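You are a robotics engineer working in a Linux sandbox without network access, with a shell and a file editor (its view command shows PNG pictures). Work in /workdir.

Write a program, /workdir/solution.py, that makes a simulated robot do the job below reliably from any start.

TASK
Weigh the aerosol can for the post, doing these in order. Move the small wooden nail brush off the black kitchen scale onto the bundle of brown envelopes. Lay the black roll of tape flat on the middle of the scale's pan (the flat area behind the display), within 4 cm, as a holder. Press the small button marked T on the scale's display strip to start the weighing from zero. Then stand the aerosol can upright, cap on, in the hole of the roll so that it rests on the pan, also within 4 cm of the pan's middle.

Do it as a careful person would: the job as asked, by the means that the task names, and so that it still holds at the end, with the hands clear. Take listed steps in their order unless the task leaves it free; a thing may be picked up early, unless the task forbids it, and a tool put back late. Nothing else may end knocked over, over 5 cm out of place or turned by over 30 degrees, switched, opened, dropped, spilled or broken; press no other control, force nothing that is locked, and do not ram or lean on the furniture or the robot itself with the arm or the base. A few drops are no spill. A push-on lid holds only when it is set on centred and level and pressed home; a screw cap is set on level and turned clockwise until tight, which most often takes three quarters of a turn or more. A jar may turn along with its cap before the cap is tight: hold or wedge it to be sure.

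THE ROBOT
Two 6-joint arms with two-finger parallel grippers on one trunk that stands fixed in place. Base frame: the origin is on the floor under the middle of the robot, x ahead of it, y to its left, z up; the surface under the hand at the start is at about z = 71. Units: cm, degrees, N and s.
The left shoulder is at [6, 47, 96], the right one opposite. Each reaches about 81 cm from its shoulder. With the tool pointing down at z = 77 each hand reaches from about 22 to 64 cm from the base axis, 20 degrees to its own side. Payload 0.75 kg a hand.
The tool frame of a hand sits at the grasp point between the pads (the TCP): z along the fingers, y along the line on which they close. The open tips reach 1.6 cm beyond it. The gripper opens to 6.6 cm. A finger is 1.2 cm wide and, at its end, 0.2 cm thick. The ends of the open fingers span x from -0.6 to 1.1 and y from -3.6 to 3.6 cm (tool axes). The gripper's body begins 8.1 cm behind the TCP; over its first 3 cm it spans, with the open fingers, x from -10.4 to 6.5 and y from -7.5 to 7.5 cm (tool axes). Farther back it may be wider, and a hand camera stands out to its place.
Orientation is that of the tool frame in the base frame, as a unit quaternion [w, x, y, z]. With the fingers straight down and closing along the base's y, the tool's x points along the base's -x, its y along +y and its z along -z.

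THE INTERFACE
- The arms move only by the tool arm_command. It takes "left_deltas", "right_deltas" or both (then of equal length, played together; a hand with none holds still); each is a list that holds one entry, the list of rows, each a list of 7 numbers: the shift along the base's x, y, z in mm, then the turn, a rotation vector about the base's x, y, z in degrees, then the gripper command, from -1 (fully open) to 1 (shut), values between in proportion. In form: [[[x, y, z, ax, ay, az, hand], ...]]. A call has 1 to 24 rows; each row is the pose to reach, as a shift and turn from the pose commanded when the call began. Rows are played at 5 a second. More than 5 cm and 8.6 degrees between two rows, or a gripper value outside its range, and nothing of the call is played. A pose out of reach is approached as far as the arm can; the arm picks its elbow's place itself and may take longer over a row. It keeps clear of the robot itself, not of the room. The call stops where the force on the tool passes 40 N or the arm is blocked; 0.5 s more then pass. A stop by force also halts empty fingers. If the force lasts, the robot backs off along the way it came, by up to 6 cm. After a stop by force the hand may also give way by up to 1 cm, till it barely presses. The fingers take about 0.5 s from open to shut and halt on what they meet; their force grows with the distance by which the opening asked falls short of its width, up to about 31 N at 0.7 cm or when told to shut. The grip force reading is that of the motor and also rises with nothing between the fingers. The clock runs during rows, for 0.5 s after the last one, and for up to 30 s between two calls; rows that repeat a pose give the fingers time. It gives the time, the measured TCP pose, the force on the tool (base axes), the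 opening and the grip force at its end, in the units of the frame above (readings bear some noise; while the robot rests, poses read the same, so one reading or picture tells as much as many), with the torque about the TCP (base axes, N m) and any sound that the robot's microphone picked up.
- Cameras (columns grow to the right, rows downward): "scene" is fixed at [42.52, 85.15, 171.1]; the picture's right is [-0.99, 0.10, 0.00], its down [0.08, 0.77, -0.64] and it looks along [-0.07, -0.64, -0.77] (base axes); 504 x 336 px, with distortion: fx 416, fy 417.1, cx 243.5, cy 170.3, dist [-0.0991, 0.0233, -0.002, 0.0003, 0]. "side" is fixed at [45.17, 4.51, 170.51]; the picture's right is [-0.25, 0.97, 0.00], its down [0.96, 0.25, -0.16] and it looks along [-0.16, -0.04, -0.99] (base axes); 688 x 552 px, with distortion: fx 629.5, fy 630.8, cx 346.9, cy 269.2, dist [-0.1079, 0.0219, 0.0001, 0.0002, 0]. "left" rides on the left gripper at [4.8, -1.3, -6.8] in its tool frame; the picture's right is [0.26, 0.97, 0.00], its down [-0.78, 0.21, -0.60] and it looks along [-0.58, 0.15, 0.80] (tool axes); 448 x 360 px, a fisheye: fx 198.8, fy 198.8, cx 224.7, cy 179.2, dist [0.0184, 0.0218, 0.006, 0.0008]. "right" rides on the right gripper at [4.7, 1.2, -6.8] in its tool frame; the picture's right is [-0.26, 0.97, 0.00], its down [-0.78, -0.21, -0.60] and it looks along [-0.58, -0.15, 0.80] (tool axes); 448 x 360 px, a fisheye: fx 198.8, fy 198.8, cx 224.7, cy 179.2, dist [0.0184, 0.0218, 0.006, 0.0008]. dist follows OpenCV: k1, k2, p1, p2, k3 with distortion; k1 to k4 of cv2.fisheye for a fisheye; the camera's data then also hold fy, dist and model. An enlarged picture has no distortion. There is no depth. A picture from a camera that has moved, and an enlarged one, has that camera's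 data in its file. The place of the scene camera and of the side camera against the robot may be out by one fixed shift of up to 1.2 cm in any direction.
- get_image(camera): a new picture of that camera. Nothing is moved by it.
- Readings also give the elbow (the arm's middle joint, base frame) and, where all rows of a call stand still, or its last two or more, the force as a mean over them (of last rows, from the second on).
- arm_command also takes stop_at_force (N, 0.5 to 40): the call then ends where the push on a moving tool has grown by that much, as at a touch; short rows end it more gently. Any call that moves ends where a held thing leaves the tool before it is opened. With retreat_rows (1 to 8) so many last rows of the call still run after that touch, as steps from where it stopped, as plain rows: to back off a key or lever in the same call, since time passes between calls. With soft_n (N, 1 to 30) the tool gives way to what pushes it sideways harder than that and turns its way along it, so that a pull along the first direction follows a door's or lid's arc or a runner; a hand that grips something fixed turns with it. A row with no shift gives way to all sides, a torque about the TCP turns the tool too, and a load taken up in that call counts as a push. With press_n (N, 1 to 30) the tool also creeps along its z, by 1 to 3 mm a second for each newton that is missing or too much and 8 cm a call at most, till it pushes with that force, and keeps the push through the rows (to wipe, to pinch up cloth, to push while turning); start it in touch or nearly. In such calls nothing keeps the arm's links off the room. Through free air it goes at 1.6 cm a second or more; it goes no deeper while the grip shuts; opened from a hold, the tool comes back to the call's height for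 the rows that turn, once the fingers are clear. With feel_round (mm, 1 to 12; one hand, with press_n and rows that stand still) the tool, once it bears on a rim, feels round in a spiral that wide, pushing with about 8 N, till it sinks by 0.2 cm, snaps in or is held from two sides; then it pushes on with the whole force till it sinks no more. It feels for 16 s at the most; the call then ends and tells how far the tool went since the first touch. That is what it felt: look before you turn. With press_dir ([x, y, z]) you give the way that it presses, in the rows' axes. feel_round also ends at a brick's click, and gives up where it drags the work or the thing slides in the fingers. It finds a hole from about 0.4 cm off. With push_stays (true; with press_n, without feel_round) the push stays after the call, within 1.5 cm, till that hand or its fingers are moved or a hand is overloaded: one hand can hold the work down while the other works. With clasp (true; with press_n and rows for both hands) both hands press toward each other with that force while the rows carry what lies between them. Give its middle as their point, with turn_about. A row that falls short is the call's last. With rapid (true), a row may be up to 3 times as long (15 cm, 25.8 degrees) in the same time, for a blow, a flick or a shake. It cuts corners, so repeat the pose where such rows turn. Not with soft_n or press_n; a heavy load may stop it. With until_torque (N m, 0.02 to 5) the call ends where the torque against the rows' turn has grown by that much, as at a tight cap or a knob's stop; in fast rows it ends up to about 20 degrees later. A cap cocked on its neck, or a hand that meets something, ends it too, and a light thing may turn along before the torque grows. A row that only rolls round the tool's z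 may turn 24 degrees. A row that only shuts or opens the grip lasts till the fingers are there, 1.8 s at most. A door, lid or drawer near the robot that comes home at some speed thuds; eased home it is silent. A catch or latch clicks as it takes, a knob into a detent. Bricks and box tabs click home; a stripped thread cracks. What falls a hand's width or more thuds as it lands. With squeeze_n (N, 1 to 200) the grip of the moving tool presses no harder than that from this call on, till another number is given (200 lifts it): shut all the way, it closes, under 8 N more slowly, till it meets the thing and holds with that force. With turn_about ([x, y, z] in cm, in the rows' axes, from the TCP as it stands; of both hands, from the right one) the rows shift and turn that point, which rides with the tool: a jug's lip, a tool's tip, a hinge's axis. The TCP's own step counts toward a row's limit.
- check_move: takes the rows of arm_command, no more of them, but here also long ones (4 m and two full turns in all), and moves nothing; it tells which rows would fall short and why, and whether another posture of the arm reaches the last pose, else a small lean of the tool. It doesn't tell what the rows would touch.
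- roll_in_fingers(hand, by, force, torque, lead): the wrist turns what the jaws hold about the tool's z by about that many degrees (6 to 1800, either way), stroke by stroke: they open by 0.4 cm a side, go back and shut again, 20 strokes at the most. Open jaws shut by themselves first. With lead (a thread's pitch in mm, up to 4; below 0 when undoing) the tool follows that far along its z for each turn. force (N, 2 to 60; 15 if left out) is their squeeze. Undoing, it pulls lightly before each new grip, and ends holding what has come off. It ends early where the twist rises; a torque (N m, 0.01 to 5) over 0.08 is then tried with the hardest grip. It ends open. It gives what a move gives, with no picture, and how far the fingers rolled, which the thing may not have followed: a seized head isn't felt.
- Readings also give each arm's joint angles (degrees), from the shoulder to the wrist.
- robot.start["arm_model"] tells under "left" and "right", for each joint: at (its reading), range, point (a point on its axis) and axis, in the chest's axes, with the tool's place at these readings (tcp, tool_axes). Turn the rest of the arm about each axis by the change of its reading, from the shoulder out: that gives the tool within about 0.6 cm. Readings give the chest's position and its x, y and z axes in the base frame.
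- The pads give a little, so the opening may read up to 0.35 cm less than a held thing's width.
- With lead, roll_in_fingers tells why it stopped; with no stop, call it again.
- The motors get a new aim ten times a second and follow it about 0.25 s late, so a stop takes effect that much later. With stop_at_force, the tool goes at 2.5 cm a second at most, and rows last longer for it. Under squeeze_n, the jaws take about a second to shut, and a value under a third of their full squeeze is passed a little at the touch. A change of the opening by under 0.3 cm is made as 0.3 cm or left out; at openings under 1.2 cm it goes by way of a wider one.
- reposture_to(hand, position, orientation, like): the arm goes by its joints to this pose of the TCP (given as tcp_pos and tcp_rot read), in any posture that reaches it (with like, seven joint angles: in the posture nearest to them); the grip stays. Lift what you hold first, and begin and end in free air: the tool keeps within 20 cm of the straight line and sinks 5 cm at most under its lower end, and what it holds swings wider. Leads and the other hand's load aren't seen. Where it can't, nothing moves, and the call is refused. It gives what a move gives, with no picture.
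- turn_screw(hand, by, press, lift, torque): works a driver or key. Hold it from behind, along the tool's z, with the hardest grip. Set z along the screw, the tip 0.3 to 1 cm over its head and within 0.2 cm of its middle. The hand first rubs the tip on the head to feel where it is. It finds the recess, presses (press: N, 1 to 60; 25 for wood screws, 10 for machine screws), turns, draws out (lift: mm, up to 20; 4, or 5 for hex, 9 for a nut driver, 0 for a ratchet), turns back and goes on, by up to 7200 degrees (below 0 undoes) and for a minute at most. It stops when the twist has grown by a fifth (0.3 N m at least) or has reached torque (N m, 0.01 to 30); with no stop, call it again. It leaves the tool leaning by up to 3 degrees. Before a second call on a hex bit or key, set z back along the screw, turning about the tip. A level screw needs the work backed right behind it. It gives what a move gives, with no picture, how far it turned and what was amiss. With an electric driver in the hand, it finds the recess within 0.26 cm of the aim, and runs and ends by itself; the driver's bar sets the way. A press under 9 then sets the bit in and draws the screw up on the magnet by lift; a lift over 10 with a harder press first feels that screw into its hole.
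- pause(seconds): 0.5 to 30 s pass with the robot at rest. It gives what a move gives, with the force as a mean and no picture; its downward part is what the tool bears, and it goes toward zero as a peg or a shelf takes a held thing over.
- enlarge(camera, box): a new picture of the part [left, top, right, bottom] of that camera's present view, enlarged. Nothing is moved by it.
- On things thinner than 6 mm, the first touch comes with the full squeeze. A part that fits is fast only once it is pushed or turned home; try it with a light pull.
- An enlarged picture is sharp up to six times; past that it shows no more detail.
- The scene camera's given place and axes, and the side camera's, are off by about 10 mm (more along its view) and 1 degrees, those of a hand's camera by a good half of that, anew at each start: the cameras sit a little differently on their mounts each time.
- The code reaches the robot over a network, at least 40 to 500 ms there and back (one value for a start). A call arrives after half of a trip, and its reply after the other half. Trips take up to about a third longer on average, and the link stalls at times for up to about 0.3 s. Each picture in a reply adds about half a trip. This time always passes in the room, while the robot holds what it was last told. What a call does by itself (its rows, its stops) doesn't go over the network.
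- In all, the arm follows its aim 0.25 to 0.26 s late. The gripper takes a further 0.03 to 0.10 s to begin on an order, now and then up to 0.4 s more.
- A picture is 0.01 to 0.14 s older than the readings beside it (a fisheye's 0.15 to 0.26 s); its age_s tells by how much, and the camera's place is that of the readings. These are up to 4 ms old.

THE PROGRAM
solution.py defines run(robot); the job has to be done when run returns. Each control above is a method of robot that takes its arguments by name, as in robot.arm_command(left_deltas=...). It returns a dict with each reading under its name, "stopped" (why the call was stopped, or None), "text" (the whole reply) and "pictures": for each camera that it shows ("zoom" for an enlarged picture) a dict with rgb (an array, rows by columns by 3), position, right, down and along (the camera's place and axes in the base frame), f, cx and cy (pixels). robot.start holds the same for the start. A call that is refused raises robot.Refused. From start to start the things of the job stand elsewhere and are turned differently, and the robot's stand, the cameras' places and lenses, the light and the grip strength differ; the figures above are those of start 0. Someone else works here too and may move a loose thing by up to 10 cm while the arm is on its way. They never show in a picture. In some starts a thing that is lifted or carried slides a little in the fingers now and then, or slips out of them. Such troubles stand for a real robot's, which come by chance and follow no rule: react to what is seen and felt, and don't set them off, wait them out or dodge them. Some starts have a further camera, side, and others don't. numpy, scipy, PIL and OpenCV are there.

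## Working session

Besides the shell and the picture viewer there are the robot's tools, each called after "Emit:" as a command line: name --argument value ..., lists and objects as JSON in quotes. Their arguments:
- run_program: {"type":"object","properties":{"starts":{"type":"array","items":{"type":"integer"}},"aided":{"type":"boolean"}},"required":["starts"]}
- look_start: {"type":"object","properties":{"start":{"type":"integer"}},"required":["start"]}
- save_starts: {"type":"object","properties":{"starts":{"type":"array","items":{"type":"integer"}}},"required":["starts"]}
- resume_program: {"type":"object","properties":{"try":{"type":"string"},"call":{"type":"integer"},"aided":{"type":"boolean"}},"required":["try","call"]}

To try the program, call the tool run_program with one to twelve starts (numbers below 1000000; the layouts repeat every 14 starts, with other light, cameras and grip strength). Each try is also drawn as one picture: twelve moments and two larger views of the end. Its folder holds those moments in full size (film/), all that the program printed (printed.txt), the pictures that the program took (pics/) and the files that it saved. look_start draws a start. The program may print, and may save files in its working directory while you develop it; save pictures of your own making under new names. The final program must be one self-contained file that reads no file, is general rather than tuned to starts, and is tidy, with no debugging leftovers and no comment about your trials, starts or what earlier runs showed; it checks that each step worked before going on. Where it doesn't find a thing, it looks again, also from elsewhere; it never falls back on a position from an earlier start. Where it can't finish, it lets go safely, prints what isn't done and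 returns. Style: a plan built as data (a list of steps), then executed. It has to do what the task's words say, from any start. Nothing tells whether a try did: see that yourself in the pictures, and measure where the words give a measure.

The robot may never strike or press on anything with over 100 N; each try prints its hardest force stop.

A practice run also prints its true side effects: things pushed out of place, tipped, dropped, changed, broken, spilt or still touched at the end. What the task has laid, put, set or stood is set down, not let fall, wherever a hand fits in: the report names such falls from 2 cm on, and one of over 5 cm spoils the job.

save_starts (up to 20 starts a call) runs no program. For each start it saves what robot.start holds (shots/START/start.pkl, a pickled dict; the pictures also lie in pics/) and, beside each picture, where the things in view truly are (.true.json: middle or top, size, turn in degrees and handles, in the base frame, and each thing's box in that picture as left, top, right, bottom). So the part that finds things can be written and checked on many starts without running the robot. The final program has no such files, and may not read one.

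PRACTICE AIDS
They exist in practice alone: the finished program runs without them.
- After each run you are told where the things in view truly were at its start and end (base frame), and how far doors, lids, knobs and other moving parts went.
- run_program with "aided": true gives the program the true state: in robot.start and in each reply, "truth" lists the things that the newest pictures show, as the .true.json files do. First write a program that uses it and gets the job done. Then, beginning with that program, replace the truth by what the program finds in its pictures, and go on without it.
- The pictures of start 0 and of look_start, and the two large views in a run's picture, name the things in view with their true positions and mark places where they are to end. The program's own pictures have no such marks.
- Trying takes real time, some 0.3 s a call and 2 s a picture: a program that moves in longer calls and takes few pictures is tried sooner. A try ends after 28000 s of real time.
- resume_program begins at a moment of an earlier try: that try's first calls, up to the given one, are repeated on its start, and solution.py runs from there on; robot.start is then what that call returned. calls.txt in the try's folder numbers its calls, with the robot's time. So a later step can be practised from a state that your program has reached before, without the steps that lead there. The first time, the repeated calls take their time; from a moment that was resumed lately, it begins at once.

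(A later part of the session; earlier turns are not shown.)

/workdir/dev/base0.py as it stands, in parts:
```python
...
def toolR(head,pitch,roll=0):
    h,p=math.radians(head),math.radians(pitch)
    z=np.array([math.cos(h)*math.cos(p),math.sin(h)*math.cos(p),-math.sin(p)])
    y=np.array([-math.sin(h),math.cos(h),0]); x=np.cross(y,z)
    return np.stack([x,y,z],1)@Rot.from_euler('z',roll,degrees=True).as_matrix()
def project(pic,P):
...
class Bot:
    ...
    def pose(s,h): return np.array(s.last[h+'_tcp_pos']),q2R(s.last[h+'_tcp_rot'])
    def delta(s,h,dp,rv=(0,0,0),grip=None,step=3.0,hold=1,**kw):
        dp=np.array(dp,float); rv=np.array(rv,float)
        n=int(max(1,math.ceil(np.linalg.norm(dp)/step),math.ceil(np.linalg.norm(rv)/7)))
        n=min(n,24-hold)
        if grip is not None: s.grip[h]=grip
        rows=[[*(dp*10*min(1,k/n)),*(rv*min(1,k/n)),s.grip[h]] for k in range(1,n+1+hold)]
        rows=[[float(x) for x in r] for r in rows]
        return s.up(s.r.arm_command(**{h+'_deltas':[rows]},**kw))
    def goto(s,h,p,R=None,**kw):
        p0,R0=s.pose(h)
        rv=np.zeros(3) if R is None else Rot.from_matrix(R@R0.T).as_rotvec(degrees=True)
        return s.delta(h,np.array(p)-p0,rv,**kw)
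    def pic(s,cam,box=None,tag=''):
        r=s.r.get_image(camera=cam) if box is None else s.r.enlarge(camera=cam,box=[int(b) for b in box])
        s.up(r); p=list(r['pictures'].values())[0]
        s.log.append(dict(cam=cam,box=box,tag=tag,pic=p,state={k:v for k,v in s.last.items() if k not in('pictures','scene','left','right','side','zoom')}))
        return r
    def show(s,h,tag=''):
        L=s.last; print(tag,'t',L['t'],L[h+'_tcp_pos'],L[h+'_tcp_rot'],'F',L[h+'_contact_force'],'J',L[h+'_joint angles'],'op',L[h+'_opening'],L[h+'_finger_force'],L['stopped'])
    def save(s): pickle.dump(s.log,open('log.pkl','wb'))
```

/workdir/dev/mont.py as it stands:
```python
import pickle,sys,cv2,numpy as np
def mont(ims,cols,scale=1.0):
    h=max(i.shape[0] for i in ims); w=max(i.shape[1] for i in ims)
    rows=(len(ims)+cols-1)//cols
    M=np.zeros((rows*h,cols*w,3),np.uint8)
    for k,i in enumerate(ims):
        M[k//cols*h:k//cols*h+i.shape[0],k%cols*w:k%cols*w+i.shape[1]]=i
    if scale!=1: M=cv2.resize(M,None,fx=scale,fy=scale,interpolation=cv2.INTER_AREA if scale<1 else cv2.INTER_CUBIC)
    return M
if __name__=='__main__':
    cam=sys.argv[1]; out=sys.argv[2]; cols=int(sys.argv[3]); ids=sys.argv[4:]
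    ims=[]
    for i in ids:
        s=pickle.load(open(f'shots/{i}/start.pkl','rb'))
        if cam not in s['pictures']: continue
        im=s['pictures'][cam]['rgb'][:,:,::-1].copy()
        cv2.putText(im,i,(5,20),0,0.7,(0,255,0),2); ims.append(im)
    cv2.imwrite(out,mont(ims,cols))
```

View /workdir/view/a.png

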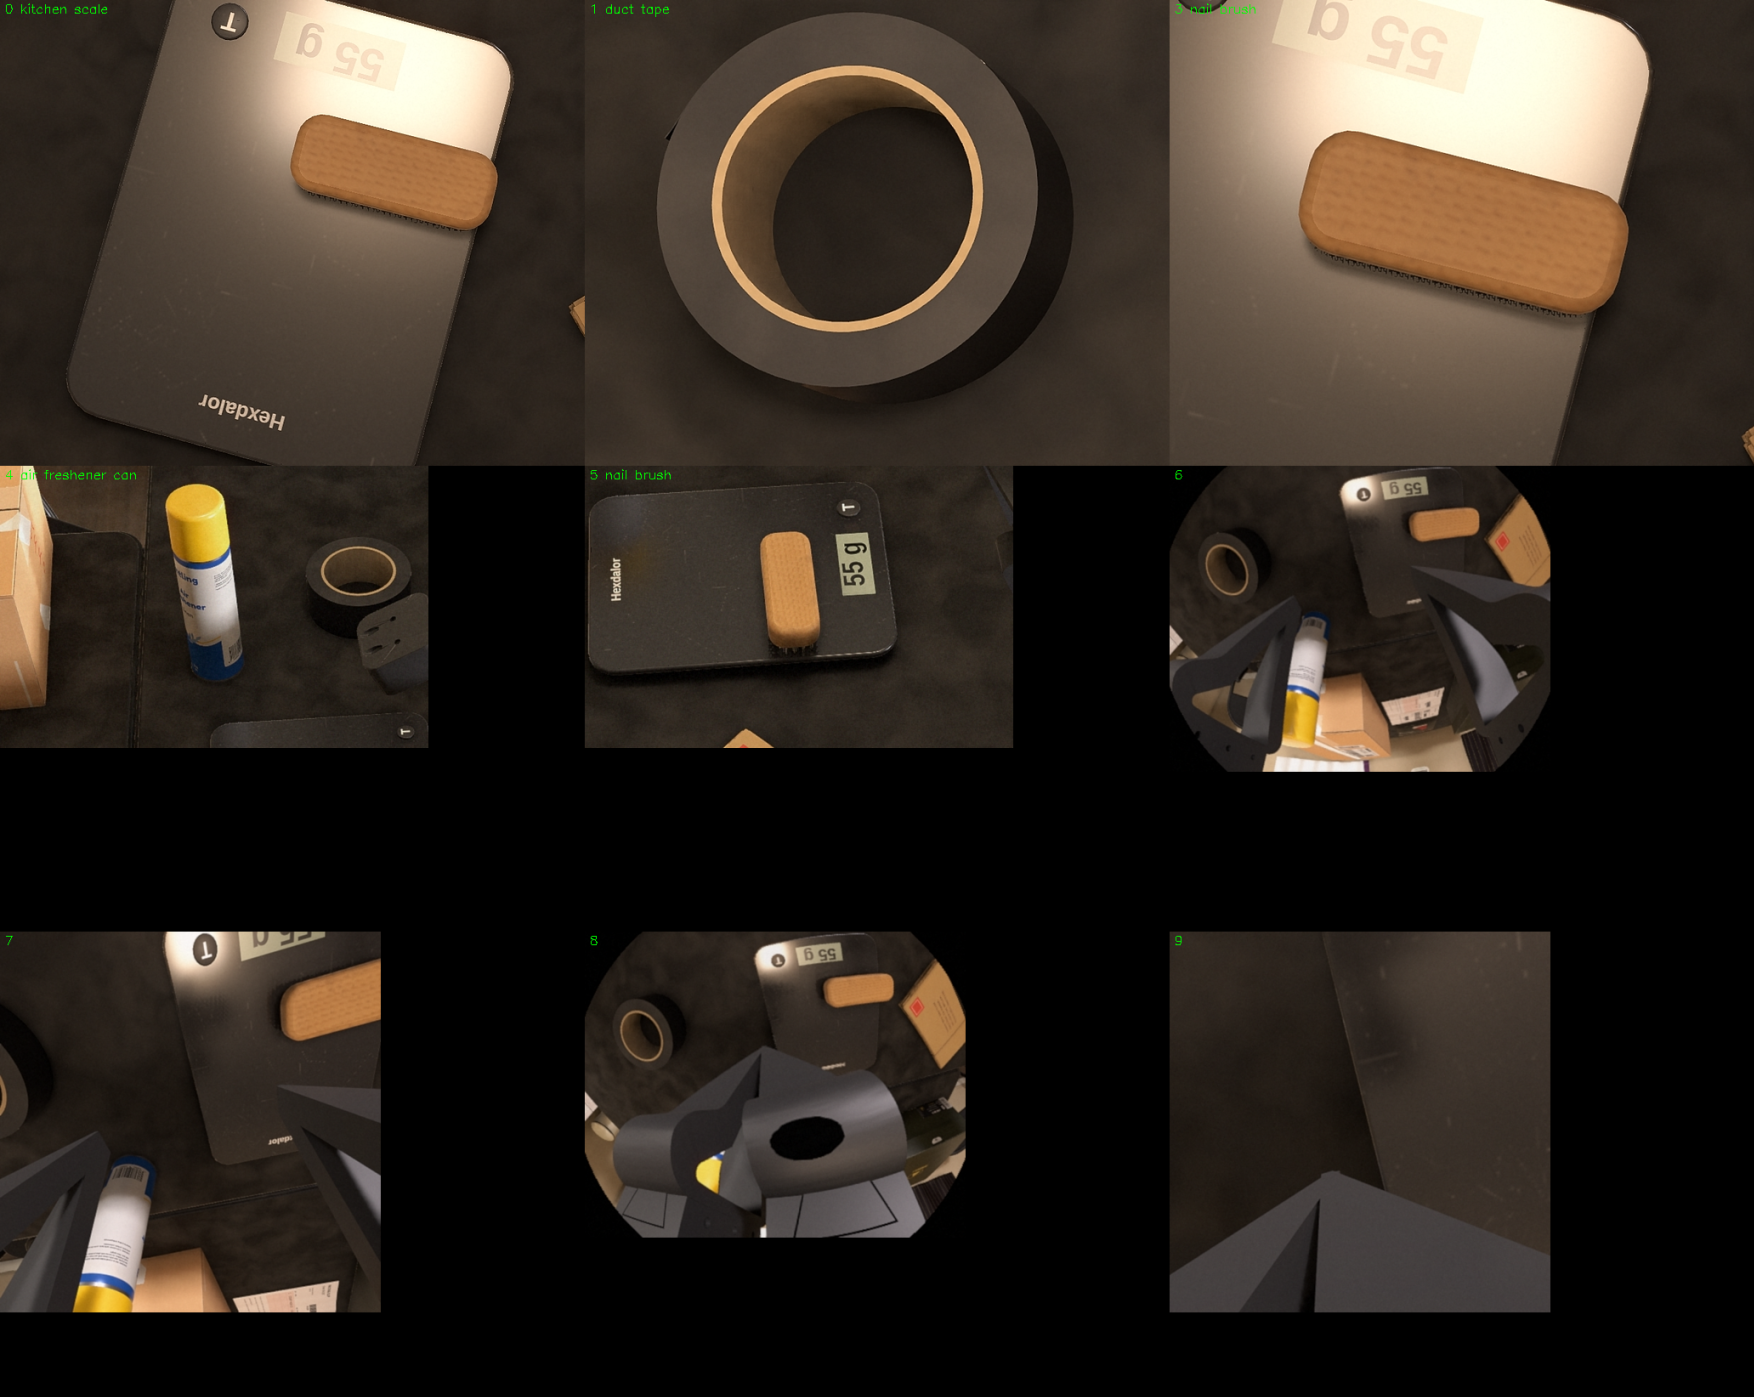

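```bash
cd /workdir; cat > dev/e2.py <<'E'
def go(b,h,p,R):
    p0,R0=b.pose(h)
    d=np.linalg.norm(np.array(p)-p0)
    b.goto(h,p,R,step=4.0)
def run(robot):
    b=Bot(robot); T={t['name']:t for t in robot.start['truth']}
    rng=np.random.default_rng(int(robot.start['left_tcp_pos'][0]*100))
    sc=np.array(T['kitchen scale']['centre']); can=np.array(T['air freshener can']['centre'])
    park={'left':[25,45,103],'right':[25,-45,103]}
    for h in park: go(b,h,park[h],toolR(0,90))
    for cam in ('side','scene'):
        if cam not in robot.start['pictures']: continue
        p=robot.start['pictures'][cam]; b.pic(cam,None,'full')
        for n,w in (('kitchen scale',15),('bundle of envelopes',15),('duct tape',9),('air freshener can',14)):
            c=np.array(T[n]['centre']); w=w*p['f']/np.linalg.norm(c-p['position'])
            u,v=project(p,c); H,W=p['rgb'].shape[:2]
            b.pic(cam,[max(0,u-w*W/H),max(0,v-w),min(W,u+w*W/H),min(H,v+w)],n)
    for h,sg in (('left',1),('right',-1)):
        for k in range(16):
            pitch=90 if k<8 else rng.uniform(35,90)
            if h=='left': p=sc+[rng.uniform(-12,2),rng.uniform(0,18),0]
            else: p=sc+[rng.uniform(-14,-3),rng.uniform(-18,2),0]
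            p[2]=rng.uniform(84,98)
            if np.linalg.norm(p[:2]-can[:2])<22: p[2]=rng.uniform(96,100)
            if k==0: p[2]=98
            head=(rng.uniform(-50,20)*sg if pitch==90 else -sg*rng.uniform(15,55))
            R=toolR(head,pitch)
            if k==0: go(b,h,p,toolR(0,90))
            go(b,h,p,R); b.show(h,f'{k} {np.round(p,1)} {head:.0f} {pitch:.0f}')
            b.pic(h,None,f'{h}{k}')
            if k==3:
                b.pic(h,[90,70,350,250],'fing open')
                b.delta(h,[0,0,0],grip=0,hold=3); b.pic(h,None,'half'); b.pic(h,[90,70,350,250],'fing half')
                b.delta(h,[0,0,0],grip=1,hold=3); b.pic(h,None,'shut'); b.pic(h,[90,70,350,250],'fing shut')
                b.delta(h,[0,0,0],grip=-1,hold=3)
        p,_=b.pose(h); go(b,h,[p[0],p[1],100],toolR(-sg*30,80)); go(b,h,park[h],toolR(0,90))
    pickle.dump(dict(truth=T,start={k:v for k,v in robot.start.items() if k not in ('pictures','scene','left','right','side')}),open('meta.pkl','wb'))
    b.save()
E
cat dev/base0.py dev/e2.py > solution.py
```

```text
(no output)
```

Emit:
run_program --starts '[2,3,4,6,13]' --aided true

```text
start 2: the program ran to its end; ended at 105 s after 98 calls; force stops 0; side effects: none; picture: runs/003_start2/film.png
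truly, at the start (base frame, cm): nail brush middle [43.5, -3.1, 74.5], turned 95.0 degrees; bundle of envelopes middle [53.3, 22.5, 71.7], turned -109.0 degrees; duct tape middle [41.4, -29.4, 73.4], turned 97.0 degrees; kitchen scale pan top [48.8, 0.0, 72.8], turned -90.0 degrees; kitchen scale tare button middle [38.4, -5.5, 72.9], slid to -0.0 (shut 0.0, open 0.2); air freshener can middle [69.4, -17.2, 80.7], turned 128.0 degrees; kitchen scale middle [47.0, 0.0, 71.9], turned -90.0 degrees; lid middle [69.4, -17.2, 90.0], turned 128.0 degrees; front short carton flap middle [82.5, -27.1, 85.5], turned to -0.0 degrees (shut 0.0, open 160.0)
truly, at the end (base frame, cm): nail brush middle [43.5, -3.1, 74.5], turned 95.0 degrees; bundle of envelopes middle [53.3, 22.5, 71.7], turned -109.0 degrees; duct tape middle [41.4, -29.4, 73.4], turned 97.0 degrees; kitchen scale pan top [48.8, 0.0, 72.8], turned -90.0 degrees; kitchen scale tare button middle [38.4, -5.5, 72.9], slid to -0.0 (shut 0.0, open 0.2); air freshener can middle [69.4, -17.2, 80.7], turned 128.0 degrees
truly, parts that move: kitchen scale tare button slides from 0 (shut) to 2 (open) mm: -0 at the start, -0 to -0 on the way, -0 at the end; front short carton flap turns from 0 (shut) to 160 (open) degrees: -0 at the start, -0 to -0 on the way, -0 at the end
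e
1 [ 33.7 -11.9  87.8] -14 90 t 63.2 [33.94, -11.69, 88.32] [0.002, 0.121, 0.993, 0.004] F [3.7, 2.4, 6.2] J [51.6, 24.0, 0.0, 91.1, 0.1, 64.4, 65.4] op 6.6 0.1 None
2 [ 35.5 -17.   97.3] 37 90 t 65.9 [35.14, -17.02, 95.33] [-0.02, -0.313, 0.949, -0.008] F [-1.4, 0.6, -9.7] J [45.7, 15.6, 0.0, 90.0, 0.2, 77.0, 9.1] op 6.6 0.1 None
3 [42.5 -1.9 96.1] 15 90 t 68.0 [42.11, -3.0, 96.7] [0.007, -0.147, 0.989, -0.006] F [-5.2, -8.5, -0.3] J [51.0, 56.6, 0.0, 15.6, -1.1, 107.7, 33.8] op 6.6 0.0 None
4 [41.  -1.6 97.6] 48 90 t 76.0 [41.84, -2.61, 95.76] [-0.002, -0.221, 0.975, -0.005] F [7.9, 8.9, -2.6] J [51.2, 57.4, 0.0, 15.9, -0.3, 107.2, 25.6] op 6.6 0.1 None
5 [37.5 -9.5 95.7] 20 90 t 77.9 [37.23, -9.7, 96.31] [0.003, -0.179, 0.984, 0.0] F [-1.4, -0.9, -7.5] J [50.1, 26.8, 0.0, 70.5, -0.2, 82.5, 29.5] op 6.6 0.1 None
6 [ 42.4 -16.8  95.9] 43 90 t 79.9 [42.57, -16.55, 96.28] [-0.005, -0.363, 0.932, 0.012] F [18.6, 15.7, 2.3] J [39.2, 24.8, 0.0, 73.8, 1.5, 81.7, -3.7] op 6.6 0.0 None
7 [36.8 -4.5 86.1] 4 90 t 82.2 [36.34, -5.08, 87.44] [0.013, -0.038, 0.999, -0.01] F [-8.9, -14.3, 0.1] J [54.8, 37.6, 0.0, 69.3, -2.0, 73.0, 50.9] op 6.6 0.1 None
8 [ 34.8 -12.1  85.9] 17 52 t 84.5 [35.21, -12.09, 84.78] [0.314, -0.145, 0.937, 0.045] F [7.0, 12.7, -5.2] J [60.6, 18.9, 0.0, 117.4, -60.3, 28.6, 93.6] op 6.6 0.1 None
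9 [ 37.8 -15.7  86.9] 49 57 t 86.7 [37.34, -15.53, 86.98] [0.252, -0.396, 0.873, 0.129] F [5.5, 6.5, -9.3] J [43.1, 11.3, 0.0, 121.8, 17.9, 15.0, -21.8] op 6.6 0.0 None
10 [41.2  0.2 90.1] 40 52 t 89.0 [41.57, 0.17, 91.14] [0.317, -0.32, 0.886, 0.112] F [-8.4, -15.9, -0.1] J [56.6, 28.9, 0.0, 86.3, -22.8, 28.7, 33.3] op 6.6 0.1 None
11 [ 35.5 -11.   87.8] 51 43 t 91.0 [36.68, -8.53, 87.53] [0.338, -0.384, 0.846, 0.153] F [6.8, 14.5, -5.9] J [52.4, 16.3, 0.0, 118.4, -53.5, 3.0, 56.0] op 6.6 0.0 None
12 [40.   1.3 96.2] 33 35 t 92.9 [40.35, 1.34, 97.23] [0.459, -0.247, 0.843, 0.133] F [-6.3, -16.6, 1.0] J [62.8, 23.1, 0.0, 93.0, -68.1, 27.1, 83.1] op 6.6 0.1 None
13 [37.4 -0.4 93.9] 45 45 t 94.7 [37.41, -0.28, 92.28] [0.34, -0.358, 0.858, 0.138] F [8.9, 17.7, -4.1] J [59.7, 22.1, 0.0, 97.2, -29.4, 21.1, 38.1] op 6.6 0.0 None
14 [ 39.2 -15.4  90.6] 28 77 t 96.8 [39.16, -15.4, 91.24] [0.119, -0.235, 0.964, 0.03] F [10.6, 12.2, -4.0] J [45.5, 15.9, 0.0, 99.0, -5.4, 51.8, 20.8] op 6.6 0.0 None
15 [34.8 -1.3 97.9] 18 44 t 99.0 [34.76, -1.55, 98.89] [0.391, -0.144, 0.907, 0.063] F [-5.6, -16.7, -2.6] J [69.9, 18.7, 0.0, 90.6, -48.9, 49.4, 77.8] op 6.6 0.1 None

start 3: the program ran to its end; ended at 110 s after 98 calls; force stops 0; side effects: none; picture: runs/003_start3/film.png
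truly, at the start (base frame, cm): nail brush middle [47.3, 6.7, 74.5], turned 18.0 degrees; bundle of envelopes middle [60.0, 30.1, 71.7], turned 178.0 degrees; duct tape middle [39.5, -22.8, 73.4], turned 126.0 degrees; kitchen scale pan top [48.8, 5.0, 72.8], turned -90.0 degrees; kitchen scale tare button middle [38.4, -0.5, 72.9], slid to -0.0 (shut 0.0, open 0.2); air freshener can middle [62.7, -19.8, 80.7], turned -17.0 degrees; lid middle [62.7, -19.8, 90.0], turned -17.0 degrees; kitchen scale middle [47.0, 5.0, 71.9], turned -90.0 degrees
truly, at the end (base frame, cm): nail brush middle [47.3, 6.7, 74.5], turned 18.0 degrees; bundle of envelopes middle [60.0, 30.1, 71.7], turned 178.0 degrees; duct tape middle [39.5, -22.8, 73.4], turned 126.0 degrees; kitchen scale pan top [48.8, 5.0, 72.8], turned -90.0 degrees; kitchen scale tare button middle [38.4, -0.5, 72.9], slid to -0.0 (shut 0.0, open 0.2); air freshener can middle [62.7, -19.8, 80.7], turned -17.0 degrees
truly, parts that move: kitchen scale tare button slides from 0 (shut) to 2 (open) mm: -0 at the start, -0 to -0 on the way, -0 at the end; front short carton flap turns from 0 (shut) to 160 (open) degrees: -0 at the start, -0 to -0 on the way, -0 at the end
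47.5] op 6.6 0.1 None
1 [34.6 -1.1 86.2] 2 90 t 64.5 [34.54, -1.36, 86.21] [0.0, -0.014, 1.0, 0.001] F [-12.4, -20.3, 0.3] J [58.0, 43.0, 0.0, 61.8, 0.1, 75.2, 56.3] op 6.6 0.1 None
2 [38.4  4.4 94.4] -8 90 t 66.1 [36.89, 2.48, 91.07] [0.0, 0.035, 0.999, -0.003] F [-13.5, -23.1, -2.5] J [58.1, 59.1, 0.0, 21.8, -0.1, 99.3, 62.0] op 6.6 0.0 None
3 [34.2 -9.4 92.4] 32 90 t 68.6 [34.16, -9.14, 91.33] [-0.015, -0.274, 0.962, -0.003] F [13.2, 19.3, 0.1] J [53.0, 27.2, 0.0, 79.5, 0.8, 74.9, 21.0] op 6.6 0.0 None
4 [33.1 -3.1 84.2] 48 90 t 78.0 [33.07, -3.52, 85.38] [0.005, -0.405, 0.914, 0.012] F [-10.7, -17.5, 1.2] J [57.8, 37.2, 0.0, 74.2, 0.9, 67.4, 9.6] op 6.6 0.0 None
5 [ 37.4 -10.3  94.7] -7 90 t 81.0 [37.26, -9.94, 92.86] [-0.004, 0.056, 0.998, -0.024] F [0.8, 2.3, -7.6] J [50.4, 29.7, 0.0, 72.4, -1.3, 80.5, 56.9] op 6.6 0.0 None
6 [34.9 -1.5 89.3] 14 90 t 83.0 [35.26, -1.89, 91.17] [0.007, -0.113, 0.993, 0.016] F [-13.5, -20.0, -1.5] J [56.8, 38.8, 0.0, 59.8, 0.6, 79.5, 43.7] op 6.6 0.1 None
7 [41.6 -3.6 89. ] 21 90 t 84.8 [41.31, -3.44, 88.95] [-0.002, -0.183, 0.983, 0.004] F [-19.2, -23.4, -2.9] J [50.8, 47.6, 0.0, 47.9, 0.5, 84.3, 29.6] op 6.6 0.1 None
8 [38.1 -2.3 84.1] 28 61 t 87.1 [38.22, -2.59, 82.34] [0.234, -0.238, 0.941, 0.049] F [11.0, 17.3, -6.5] J [59.3, 35.3, 0.0, 89.4, -26.6, 34.5, 50.1] op 6.6 0.0 None
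9 [34.3  6.1 97.4] 44 57 t 89.5 [34.39, 6.44, 96.88] [0.259, -0.361, 0.889, 0.109] F [-2.4, -6.3, -7.5] J [65.6, 31.5, 0.0, 67.7, -14.3, 50.9, 27.4] op 6.6 0.1 None
10 [39.5 -7.4 94.1] 31 70 t 91.6 [39.54, -6.84, 94.93] [0.17, -0.259, 0.949, 0.049] F [13.3, 17.1, -1.7] J [53.0, 22.2, 0.0, 83.0, -8.9, 56.1, 26.2] op 6.6 0.1 None
11 [42.4 -3.9 85.8] 21 57 t 93.6 [42.53, -4.43, 87.72] [0.294, -0.174, 0.938, 0.061] F [2.3, 1.3, 5.4] J [55.8, 30.0, 0.0, 89.6, -33.5, 34.9, 58.2] op 6.6 0.0 None
12 [ 34.8 -12.7  97.4] 51 63 t 96.0 [34.6, -12.34, 96.0] [0.205, -0.422, 0.877, 0.099] F [9.9, 14.0, -1.2] J [50.2, 4.7, 0.0, 107.8, 0.9, 41.3, -1.7] op 6.6 0.1 None
13 [35.1  1.8 88.9] 20 90 t 98.5 [35.19, 1.4, 89.69] [0.009, -0.18, 0.984, -0.004] F [-16.2, -28.4, -4.3] J [59.3, 48.7, 0.0, 44.5, -1.0, 86.5, 38.5] op 6.6 0.1 None
14 [40.3  1.6 94.4] 39 51 t 101.3 [40.03, 1.81, 92.41] [0.299, -0.318, 0.893, 0.106] F [10.4, 21.0, -2.1] J [59.1, 29.8, 0.0, 81.2, -20.7, 35.6, 33.2] op 6.6 0.0 None
15 [34.9 -0.1 88.4] 19 44 t 103.6 [35.11, -0.18, 89.7] [0.398, -0.153, 0.902, 0.065] F [5.5, 11.9, -1.7] J [70.2, 28.5, 0.0, 94.6, -61.4, 41.0, 93.9] op 6.6 0.1 None

start 4: the program ran to its end; ended at 100 s after 98 calls; force stops 0; side effects: none; picture: runs/003_start4/film.png
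truly, at the start (base frame, cm): nail brush middle [38.8, 10.2, 74.5], turned 14.0 degrees; bundle of envelopes middle [48.3, 31.0, 71.7], turned -159.0 degrees; duct tape middle [33.6, -15.2, 73.4], turned 30.0 degrees; kitchen scale pan top [43.8, 5.0, 72.8], turned -90.0 degrees; kitchen scale tare button middle [33.4, -0.5, 72.9], slid to -0.0 (shut 0.0, open 0.2); air freshener can middle [56.4, -16.1, 80.7], turned 44.0 degrees; lid middle [56.4, -16.1, 90.0], turned 44.0 degrees; kitchen scale middle [42.0, 5.0, 71.9], turned -90.0 degrees; front short carton flap middle [77.5, -22.1, 85.5], turned to -0.0 degrees (shut 0.0, open 160.0)
truly, at the end (base frame, cm): nail brush middle [38.8, 10.2, 74.5], turned 14.0 degrees; bundle of envelopes middle [48.3, 31.0, 71.7], turned -159.0 degrees; duct tape middle [33.6, -15.2, 73.4], turned 30.0 degrees; kitchen scale pan top [43.8, 5.0, 72.8], turned -90.0 degrees; kitchen scale tare button middle [33.4, -0.5, 72.9], slid to -0.0 (shut 0.0, open 0.2); air freshener can middle [56.4, -16.1, 80.7], turned 44.0 degrees; lid middle [56.4, -16.1, 90.0], turned 44.0 degrees
truly, parts that move: kitchen scale tare button slides from 0 (shut) to 2 (open) mm: -0 at the start, -0 to -0 on the way, -0 at the end; front short carton flap turns from 0 (shut) to 160 (open) degrees: -0 at the start, -0 to -0 on the way, -0 at the end
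] op 6.6 0.1 None
1 [38.4 -2.5 96.6] -12 90 t 59.7 [38.22, -2.42, 96.71] [0.003, 0.101, 0.995, -0.001] F [-17.5, -24.2, -7.8] J [54.3, 44.2, 0.0, 39.5, -0.4, 96.3, 65.8] op 6.6 0.1 None
2 [32.2 -4.  93. ] 17 90 t 61.7 [32.35, -4.37, 91.51] [-0.013, -0.142, 0.99, -0.013] F [13.9, 20.4, 0.1] J [58.2, 33.5, 0.0, 68.6, 0.2, 80.1, 41.8] op 6.6 0.1 None
3 [29.  -7.5 90.2] 49 90 t 63.7 [29.0, -7.49, 90.53] [-0.008, -0.415, 0.91, 0.01] F [10.4, 16.6, -0.7] J [59.1, 24.1, 0.0, 86.3, 1.6, 69.8, 9.5] op 6.6 0.0 None
4 [33.  -7.2 87.8] -18 90 t 73.2 [32.75, -7.1, 89.0] [0.018, 0.154, 0.988, -0.007] F [-10.9, -14.7, -1.7] J [57.1, 29.1, 0.0, 81.1, -2.3, 69.6, 75.5] op 6.6 0.0 None
5 [30.2  0.5 94. ] 28 90 t 75.6 [30.55, 0.36, 93.95] [-0.003, -0.236, 0.972, 0.002] F [-11.4, -23.1, -4.5] J [62.4, 38.7, 0.0, 54.6, 0.5, 86.7, 35.0] op 6.6 0.0 None
6 [31.5 -1.  88.9] -13 90 t 77.8 [31.16, -0.63, 89.33] [0.002, 0.11, 0.994, -0.001] F [1.7, 4.7, 5.7] J [61.6, 38.8, 0.0, 63.4, -0.2, 77.8, 74.2] op 6.6 0.1 None
7 [ 36.2 -12.2  97.5] -16 90 t 79.6 [36.02, -11.99, 96.0] [-0.006, 0.146, 0.989, -0.012] F [6.1, 9.5, -3.4] J [49.4, 22.9, 0.0, 77.4, -0.1, 81.3, 66.2] op 6.6 0.0 None
8 [37.4 -9.2 98.2] 18 66 t 82.0 [37.87, -9.39, 97.99] [0.188, -0.156, 0.969, 0.035] F [12.2, 15.0, 1.9] J [54.7, 15.5, 0.0, 87.7, -14.5, 59.3, 41.9] op 6.6 0.1 None
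9 [31.9  0.3 84.2] 26 90 t 84.0 [31.98, 0.06, 85.4] [0.017, -0.223, 0.975, 0.012] F [-9.6, -20.2, -0.4] J [61.3, 41.6, 0.0, 66.1, -0.5, 70.0, 35.6] op 6.6 0.0 None
10 [30.2  0.7 94.7] 51 73 t 86.0 [30.22, 0.8, 92.87] [0.112, -0.431, 0.894, 0.053] F [8.8, 17.4, -1.1] J [64.3, 28.8, 0.0, 75.1, -3.6, 62.3, 14.1] op 6.6 0.0 None
11 [37.6 -1.2 91.9] 41 77 t 87.4 [37.23, -1.08, 93.68] [0.118, -0.352, 0.927, 0.048] F [-11.0, -16.1, -3.6] J [57.0, 32.4, 0.0, 67.5, -3.8, 66.1, 16.5] op 6.6 0.0 None
12 [ 30.6 -11.   88.5] 52 54 t 89.2 [30.57, -11.06, 87.91] [0.269, -0.413, 0.86, 0.13] F [7.5, 12.2, -4.4] J [57.1, 8.4, 0.0, 124.7, -14.7, 12.6, 19.1] op 6.6 0.0 None
13 [ 30.6 -10.3  96.3] 41 72 t 90.8 [30.8, -10.35, 96.78] [0.154, -0.349, 0.922, 0.059] F [-4.6, -8.4, -5.3] J [58.4, 6.8, 0.0, 101.5, -6.7, 53.6, 19.9] op 6.6 0.0 None
14 [36.1 -7.3 93.7] 39 43 t 92.8 [36.18, -7.18, 94.43] [0.386, -0.304, 0.86, 0.138] F [1.6, 1.4, 6.4] J [58.6, 9.6, 0.0, 114.7, -58.6, 16.9, 70.7] op 6.6 0.1 None
15 [32.4 -4.3 89.9] 51 70 t 94.8 [32.08, -4.59, 89.52] [0.152, -0.426, 0.889, 0.075] F [-7.3, -13.5, -1.0] J [59.4, 21.2, 0.0, 95.6, -3.5, 44.0, 10.2] op 6.6 0.0 None

start 6: the program ran to its end; ended at 87 s after 98 calls; force stops 0; side effects: none; picture: runs/003_start6/film.png
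truly, at the start (base frame, cm): nail brush middle [47.4, 9.7, 74.5], turned -7.0 degrees; bundle of envelopes middle [63.2, 28.8, 71.7], turned 59.0 degrees; duct tape middle [45.4, -16.5, 73.4], turned 50.0 degrees; kitchen scale pan top [48.8, 5.0, 72.8], turned -90.0 degrees; kitchen scale tare button middle [38.4, -0.5, 72.9], slid to -0.0 (shut 0.0, open 0.2); air freshener can middle [67.5, -17.7, 80.7], turned 9.0 degrees; lid middle [67.5, -17.7, 90.0], turned 9.0 degrees; kitchen scale middle [47.0, 5.0, 71.9], turned -90.0 degrees; front short carton flap middle [82.5, -22.1, 85.5], turned to -0.0 degrees (shut 0.0, open 160.0)
truly, at the end (base frame, cm): nail brush middle [47.4, 9.7, 74.5], turned -7.0 degrees; bundle of envelopes middle [63.2, 28.8, 71.7], turned 59.0 degrees; duct tape middle [45.4, -16.5, 73.4], turned 50.0 degrees; kitchen scale pan top [48.8, 5.0, 72.8], turned -90.0 degrees; kitchen scale tare button middle [38.4, -0.5, 72.9], slid to -0.0 (shut 0.0, open 0.2); air freshener can middle [67.5, -17.7, 80.7], turned 9.0 degrees
truly, parts that move: kitchen scale tare button slides from 0 (shut) to 2 (open) mm: -0 at the start, -0 to -0 on the way, -0 at the end; front short carton flap turns from 0 (shut) to 160 (open) degrees: -0 at the start, -0 to -0 on the way, -0 at the end
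6.59 0.2 None
1 [39.8 -6.1 86.5] -15 90 t 52.7 [39.67, -6.0, 86.84] [0.003, 0.126, 0.992, 0.004] F [1.9, 4.6, 5.9] J [50.6, 40.4, 0.0, 65.3, 0.0, 73.7, 65.1] op 6.59 0.0 None
2 [35.2 -2.4 89.6] -0 90 t 54.2 [35.22, -2.85, 88.55] [-0.005, 0.008, 1.0, -0.007] F [-7.6, -12.7, -3.8] J [56.5, 40.4, 0.0, 62.1, 0.1, 78.5, 57.3] op 6.59 0.0 None
3 [39.7  4.5 91.8] 11 90 t 55.6 [38.2, 1.99, 91.16] [-0.001, -0.059, 0.998, 0.002] F [-6.8, -11.8, -0.6] J [56.6, 62.0, 0.0, 15.8, 0.2, 102.2, 49.8] op 6.59 0.2 None
4 [43.7  5.3 88.7] 36 90 t 62.4 [38.17, 2.09, 90.89] [-0.003, -0.065, 0.998, 0.001] F [0.4, 0.6, 2.8] J [56.7, 63.7, 0.0, 12.9, 0.3, 103.5, 49.2] op 6.59 0.0 None
5 [43.2  0.5 94.5] 7 90 t 63.3 [38.2, 1.97, 90.91] [-0.003, -0.067, 0.998, 0.0] F [-6.7, -8.8, -1.5] J [56.6, 62.4, 0.0, 15.6, 0.3, 102.3, 48.9] op 6.59 0.1 None
6 [ 37.5 -12.1  96.1] -8 90 t 65.4 [37.65, -11.96, 95.39] [-0.007, 0.066, 0.998, -0.01] F [14.2, 16.0, 1.8] J [48.0, 25.2, 0.0, 74.8, -0.1, 81.3, 55.5] op 6.59 0.0 None
7 [39.2 -0.2 97. ] 27 90 t 67.2 [39.45, -1.07, 97.78] [0.0, -0.217, 0.976, 0.013] F [-7.5, -11.6, -4.1] J [53.5, 55.6, 0.0, 15.6, 1.2, 108.0, 28.7] op 6.59 0.1 None
8 [33.6 -2.8 93.9] 36 65 t 69.0 [33.54, -2.79, 92.71] [0.199, -0.31, 0.928, 0.059] F [10.0, 17.2, 0.1] J [62.1, 21.9, 0.0, 88.9, -14.2, 48.7, 32.6] op 6.59 0.0 None
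9 [ 33.6 -11.3  92.3] 18 89 t 71.0 [33.2, -11.34, 92.48] [0.015, -0.162, 0.987, -0.003] F [-0.7, -0.1, -8.4] J [53.3, 20.4, 0.0, 88.2, -1.5, 70.4, 35.1] op 6.59 0.0 None
10 [39.6  4.2 91.4] 20 82 t 72.9 [39.81, 3.84, 92.52] [0.076, -0.165, 0.983, 0.024] F [-6.0, -9.6, 0.6] J [57.9, 61.5, 0.0, 14.8, -4.6, 95.9, 38.0] op 6.59 0.0 None
11 [41.9 -4.2 87.6] 19 52 t 75.0 [41.59, -4.14, 86.04] [0.31, -0.16, 0.936, 0.043] F [8.9, 15.9, -4.7] J [58.2, 31.9, 0.0, 90.8, -41.8, 35.4, 68.8] op 6.59 0.1 None
12 [35.8  6.5 92.7] 33 69 t 76.8 [36.16, 6.36, 94.32] [0.188, -0.275, 0.941, 0.064] F [-11.9, -24.3, -4.2] J [64.1, 41.8, 0.0, 51.4, -11.8, 67.0, 34.1] op 6.59 0.0 None
13 [38.4 -1.  84.5] 38 44 t 78.6 [38.01, -1.04, 83.08] [0.361, -0.3, 0.875, 0.119] F [6.6, 15.3, -8.4] J [60.9, 32.7, 0.0, 101.1, -76.2, 17.0, 92.3] op 6.59 0.0 None
14 [37.   4.4 97.1] 18 69 t 80.6 [37.4, 4.61, 98.52] [0.189, -0.154, 0.969, 0.031] F [-12.1, -26.6, -8.7] J [63.8, 43.9, 0.0, 39.2, -15.7, 81.2, 45.9] op 6.59 0.1 None
15 [33.  -3.5 95.3] 16 42 t 82.3 [33.02, -3.36, 94.27] [0.397, -0.134, 0.907, 0.047] F [4.7, 16.3, -2.9] J [72.1, 19.4, 0.0, 99.4, -56.7, 47.4, 90.5] op 6.59 0.0 None

start 13: the program ran to its end; ended at 82 s after 98 calls; force stops 0; side effects: none; picture: runs/003_start13/film.png
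truly, at the start (base frame, cm): nail brush middle [42.5, 2.6, 74.5], turned 94.0 degrees; bundle of envelopes middle [59.0, 32.4, 71.7], turned -12.0 degrees; duct tape middle [45.2, -20.4, 73.4], turned -56.0 degrees; kitchen scale pan top [48.8, 5.0, 72.8], turned -90.0 degrees; kitchen scale tare button middle [38.4, -0.5, 72.9], slid to -0.0 (shut 0.0, open 0.2); air freshener can middle [60.7, -18.3, 80.7], turned -110.0 degrees; lid middle [60.7, -18.3, 90.0], turned -110.0 degrees; kitchen scale middle [47.0, 5.0, 71.9], turned -90.0 degrees; front short carton flap middle [82.5, -22.1, 85.5], turned to -0.0 degrees (shut 0.0, open 160.0)
truly, at the end (base frame, cm): nail brush middle [42.5, 2.6, 74.5], turned 94.0 degrees; bundle of envelopes middle [59.0, 32.4, 71.7], turned -12.0 degrees; duct tape middle [45.2, -20.4, 73.4], turned -56.0 degrees; kitchen scale pan top [48.8, 5.0, 72.8], turned -90.0 degrees; kitchen scale tare button middle [38.4, -0.5, 72.9], slid to -0.0 (shut 0.0, open 0.2); air freshener can middle [60.7, -18.3, 80.7], turned -110.0 degrees
truly, parts that move: kitchen scale tare button slides from 0 (shut) to 2 (open) mm: -0 at the start, -0 to -0 on the way, -0 at the end; front short carton flap turns from 0 (shut) to 160 (open) degrees: -0 at the start, -0 to -0 on the way, -0 at the end
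 0.0 None
1 [43.1 -6.9 97.4] 48 90 t 50.8 [43.03, -6.74, 95.28] [-0.024, -0.41, 0.912, -0.004] F [23.7, 26.7, 5.0] J [47.1, 46.3, 0.0, 38.3, 0.7, 98.2, -1.2] op 6.6 0.0 None
2 [43.4  4.1 97.5] 46 90 t 51.7 [43.26, -4.49, 97.79] [-0.002, -0.406, 0.914, 0.006] F [-9.6, -12.3, -3.1] J [48.5, 55.2, 0.0, 16.3, 0.8, 108.4, 0.7] op 6.6 0.1 None
3 [ 39.6 -13.   99.7] 33 90 t 53.4 [39.32, -12.58, 98.41] [-0.012, -0.291, 0.957, -0.009] F [15.9, 17.1, 4.7] J [46.0, 26.1, 0.0, 67.5, -0.2, 88.1, 12.1] op 6.6 0.0 None
4 [33.2  5.6 97. ] 2 90 t 60.4 [34.62, 1.75, 98.41] [0.014, -0.071, 0.997, -0.001] F [-6.6, -13.0, -3.1] J [60.0, 54.5, 0.0, 16.4, -1.4, 108.2, 51.4] op 6.58 0.0 None
5 [38.   5.3 94. ] 9 90 t 61.2 [34.59, 1.79, 98.4] [0.014, -0.071, 0.997, -0.001] F [-1.2, -4.4, 2.0] J [60.1, 54.8, 0.0, 15.8, -1.4, 108.5, 51.5] op 6.58 0.1 None
6 [35.8  2.7 86.2] -1 90 t 62.9 [35.69, 2.83, 86.26] [0.002, 0.006, 1.0, -0.001] F [-6.3, -10.0, 1.7] J [59.3, 55.4, 0.0, 38.3, -0.3, 86.3, 60.0] op 6.58 0.1 None
7 [39.   6.3 97.3] 25 90 t 64.1 [36.4, 3.72, 88.99] [0.003, -0.053, 0.999, -0.002] F [-6.4, -11.3, 0.5] J [59.2, 63.8, 0.0, 16.4, -0.3, 99.8, 53.0] op 6.58 0.1 None
8 [39.6 -4.7 91.8] 37 52 t 66.6 [39.52, -5.08, 90.17] [0.287, -0.309, 0.901, 0.101] F [10.3, 14.4, -2.8] J [54.9, 21.8, 0.0, 98.7, -21.4, 27.0, 33.2] op 6.58 0.1 None
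9 [40.1  0.6 96.1] 26 54 t 68.0 [40.18, 0.47, 97.52] [0.313, -0.209, 0.924, 0.07] F [-8.7, -18.3, -2.9] J [61.2, 27.1, 0.0, 75.5, -28.0, 49.2, 48.8] op 6.58 0.1 None
10 [42.3  2.4 90.8] 27 54 t 69.2 [42.07, 2.44, 90.76] [0.298, -0.22, 0.926, 0.068] F [-10.3, -17.1, 1.0] J [59.9, 36.7, 0.0, 71.7, -27.5, 44.2, 48.4] op 6.58 0.0 None
11 [40.7 -0.3 97.7] 34 51 t 70.5 [40.98, 0.26, 95.96] [0.311, -0.281, 0.903, 0.095] F [10.7, 19.1, -0.8] J [58.4, 26.3, 0.0, 80.3, -22.8, 40.4, 37.0] op 6.58 0.0 None
12 [33.7  1.9 96.2] 25 50 t 71.7 [34.06, 1.89, 96.31] [0.339, -0.207, 0.915, 0.072] F [8.5, 18.8, -1.3] J [69.5, 24.6, 0.0, 83.4, -38.1, 47.7, 64.1] op 6.58 0.0 None
13 [36.4  1.1 97.7] 53 69 t 73.5 [35.95, 0.73, 99.51] [0.163, -0.429, 0.884, 0.093] F [-12.2, -18.0, -5.9] J [58.2, 27.3, 0.0, 66.3, -1.1, 64.8, 6.6] op 6.58 0.0 None
14 [36.  -5.  87.3] 17 62 t 75.6 [36.35, -5.01, 87.72] [0.246, -0.144, 0.958, 0.031] F [3.5, 5.4, 3.5] J [61.8, 26.4, 0.0, 93.6, -30.2, 43.3, 63.8] op 6.58 0.1 None
15 [41.  -8.8 96.3] 20 38 t 77.2 [40.64, -8.64, 94.76] [0.42, -0.164, 0.89, 0.068] F [7.5, 15.4, -3.7] J [58.7, 14.8, 0.0, 107.4, -65.5, 32.3, 87.8] op 6.58 0.1 None
```

```bash
cd /workdir
cat > dev/rect.py <<'E'
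import pickle,sys,cv2,numpy as np
sys.path.insert(0,'dev')
from base0 import *
from mont import mont
def rect(pic,c,yaw,z,hw,hh,res):
    a=np.radians(yaw); u,v=np.meshgrid(np.arange(-hw,hw,res),np.arange(hh,-hh,-res))
    P=np.stack([c[0]+u*np.cos(a)-v*np.sin(a),c[1]+u*np.sin(a)+v*np.cos(a),np.full_like(u,z)],-1)
    m=project(pic,P).astype(np.float32)
    return cv2.remap(pic['rgb'],m[...,0],m[...,1],cv2.INTER_CUBIC)[:,:,::-1].copy()
if __name__=='__main__':
  ims=[]
  for s in (4,13):
    L=pickle.load(open(f'runs/003_start{s}/log.pkl','rb')); T=pickle.load(open(f'runs/003_start{s}/meta.pkl','rb'))['truth']
    for e in L:
        if e['cam']=='side' and e['tag']=='kitchen scale':
            t=T[e['tag']]; im=rect(e['pic'],t['centre'],t['yaw'],72.8,12,14,0.04); im=(255*(im/255.)**0.6).astype(np.uint8); ims.append(im)
        if e['cam']=='side' and e['tag']=='bundle of envelopes' and s==4:
            t=T[e['tag']]; ims.append(rect(e['pic'],t['centre'],t['yaw']-90,72.4,9,14,0.04))
  cv2.imwrite('view/a.png',mont(ims,3))
E
python3 dev/rect.py
```

```text
(no output)
```

View /workdir/view/a.png

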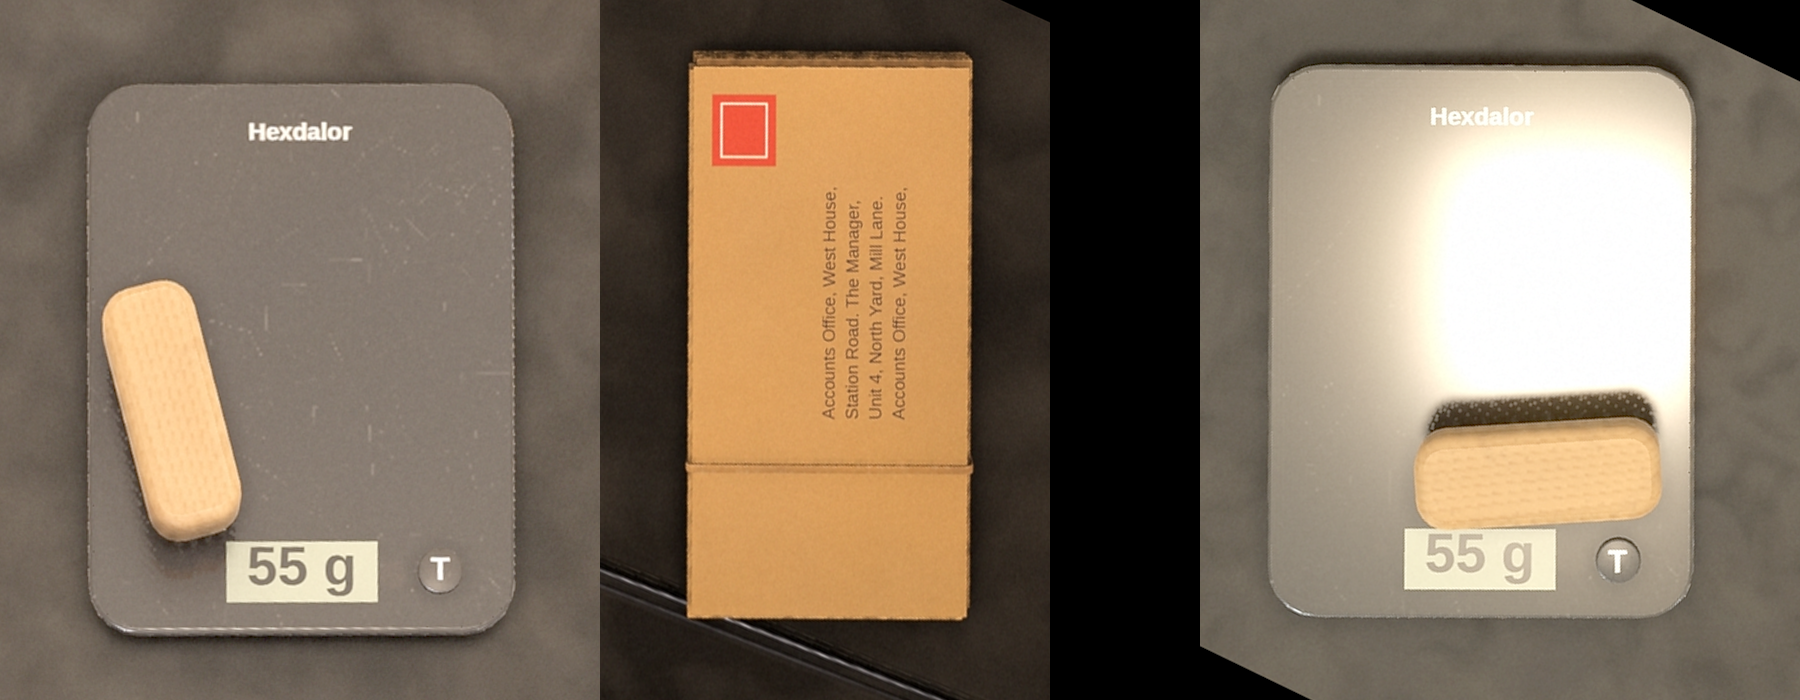

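```bash
cd /workdir; cat > dev/rect2.py <<'E'
import pickle,sys,cv2,numpy as np
sys.path.insert(0,'dev')
from base0 import *
from mont import mont
ims=[]
for s,cam in ((6,'scene'),(13,'scene'),(4,'side'),(2,'scene')):
    L=pickle.load(open(f'runs/003_start{s}/log.pkl','rb')); T=pickle.load(open(f'runs/003_start{s}/meta.pkl','rb'))['truth']
    for e in L:
        if e['cam']==cam and e['tag']=='air freshener can':
            pic=e['pic']; c=np.array(T[e['tag']]['centre']); d=pic['position']-c; d[2]=0; d/=np.linalg.norm(d); t=np.array([-d[1],d[0],0])
            u,v=np.meshgrid(np.arange(-6,6,.04),np.arange(97,67,-.04))
            P=(c+d*2.85)[None,None]*[1,1,0]+u[...,None]*t+v[...,None]*np.array([0,0,1.])
            m=project(pic,P).astype(np.float32)
            im=cv2.remap(pic['rgb'],m[...,0],m[...,1],cv2.INTER_CUBIC)[:,:,::-1].copy(); ims.append((255*(im/255.)**0.7).astype(np.uint8))
L=pickle.load(open(f'runs/003_start13/log.pkl','rb'));T=pickle.load(open(f'runs/003_start13/meta.pkl','rb'))['truth']
for e in L:
    if e['cam']=='scene' and e['tag']=='kitchen scale':
        pic=e['pic']; c=np.array(T['nail brush']['centre']); a=np.radians(T['nail brush']['yaw']); t=np.array([np.cos(a),np.sin(a),0]); d=np.array([t[1],-t[0],0])
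        u,v=np.meshgrid(np.arange(-6,6,.04),np.arange(90,60,-.04))
        P=(c+d*1.8)[None,None]*[1,1,0]+u[...,None]*t+v[...,None]*np.array([0,0,1.]); m=project(pic,P).astype(np.float32)
        im=cv2.remap(pic['rgb'],m[...,0],m[...,1],cv2.INTER_CUBIC)[:,:,::-1].copy(); ims.append((255*(im/255.)**0.7).astype(np.uint8))
cv2.imwrite('view/a.png',mont(ims,5))
E
python3 dev/rect2.py
```

```text
(no output)
```

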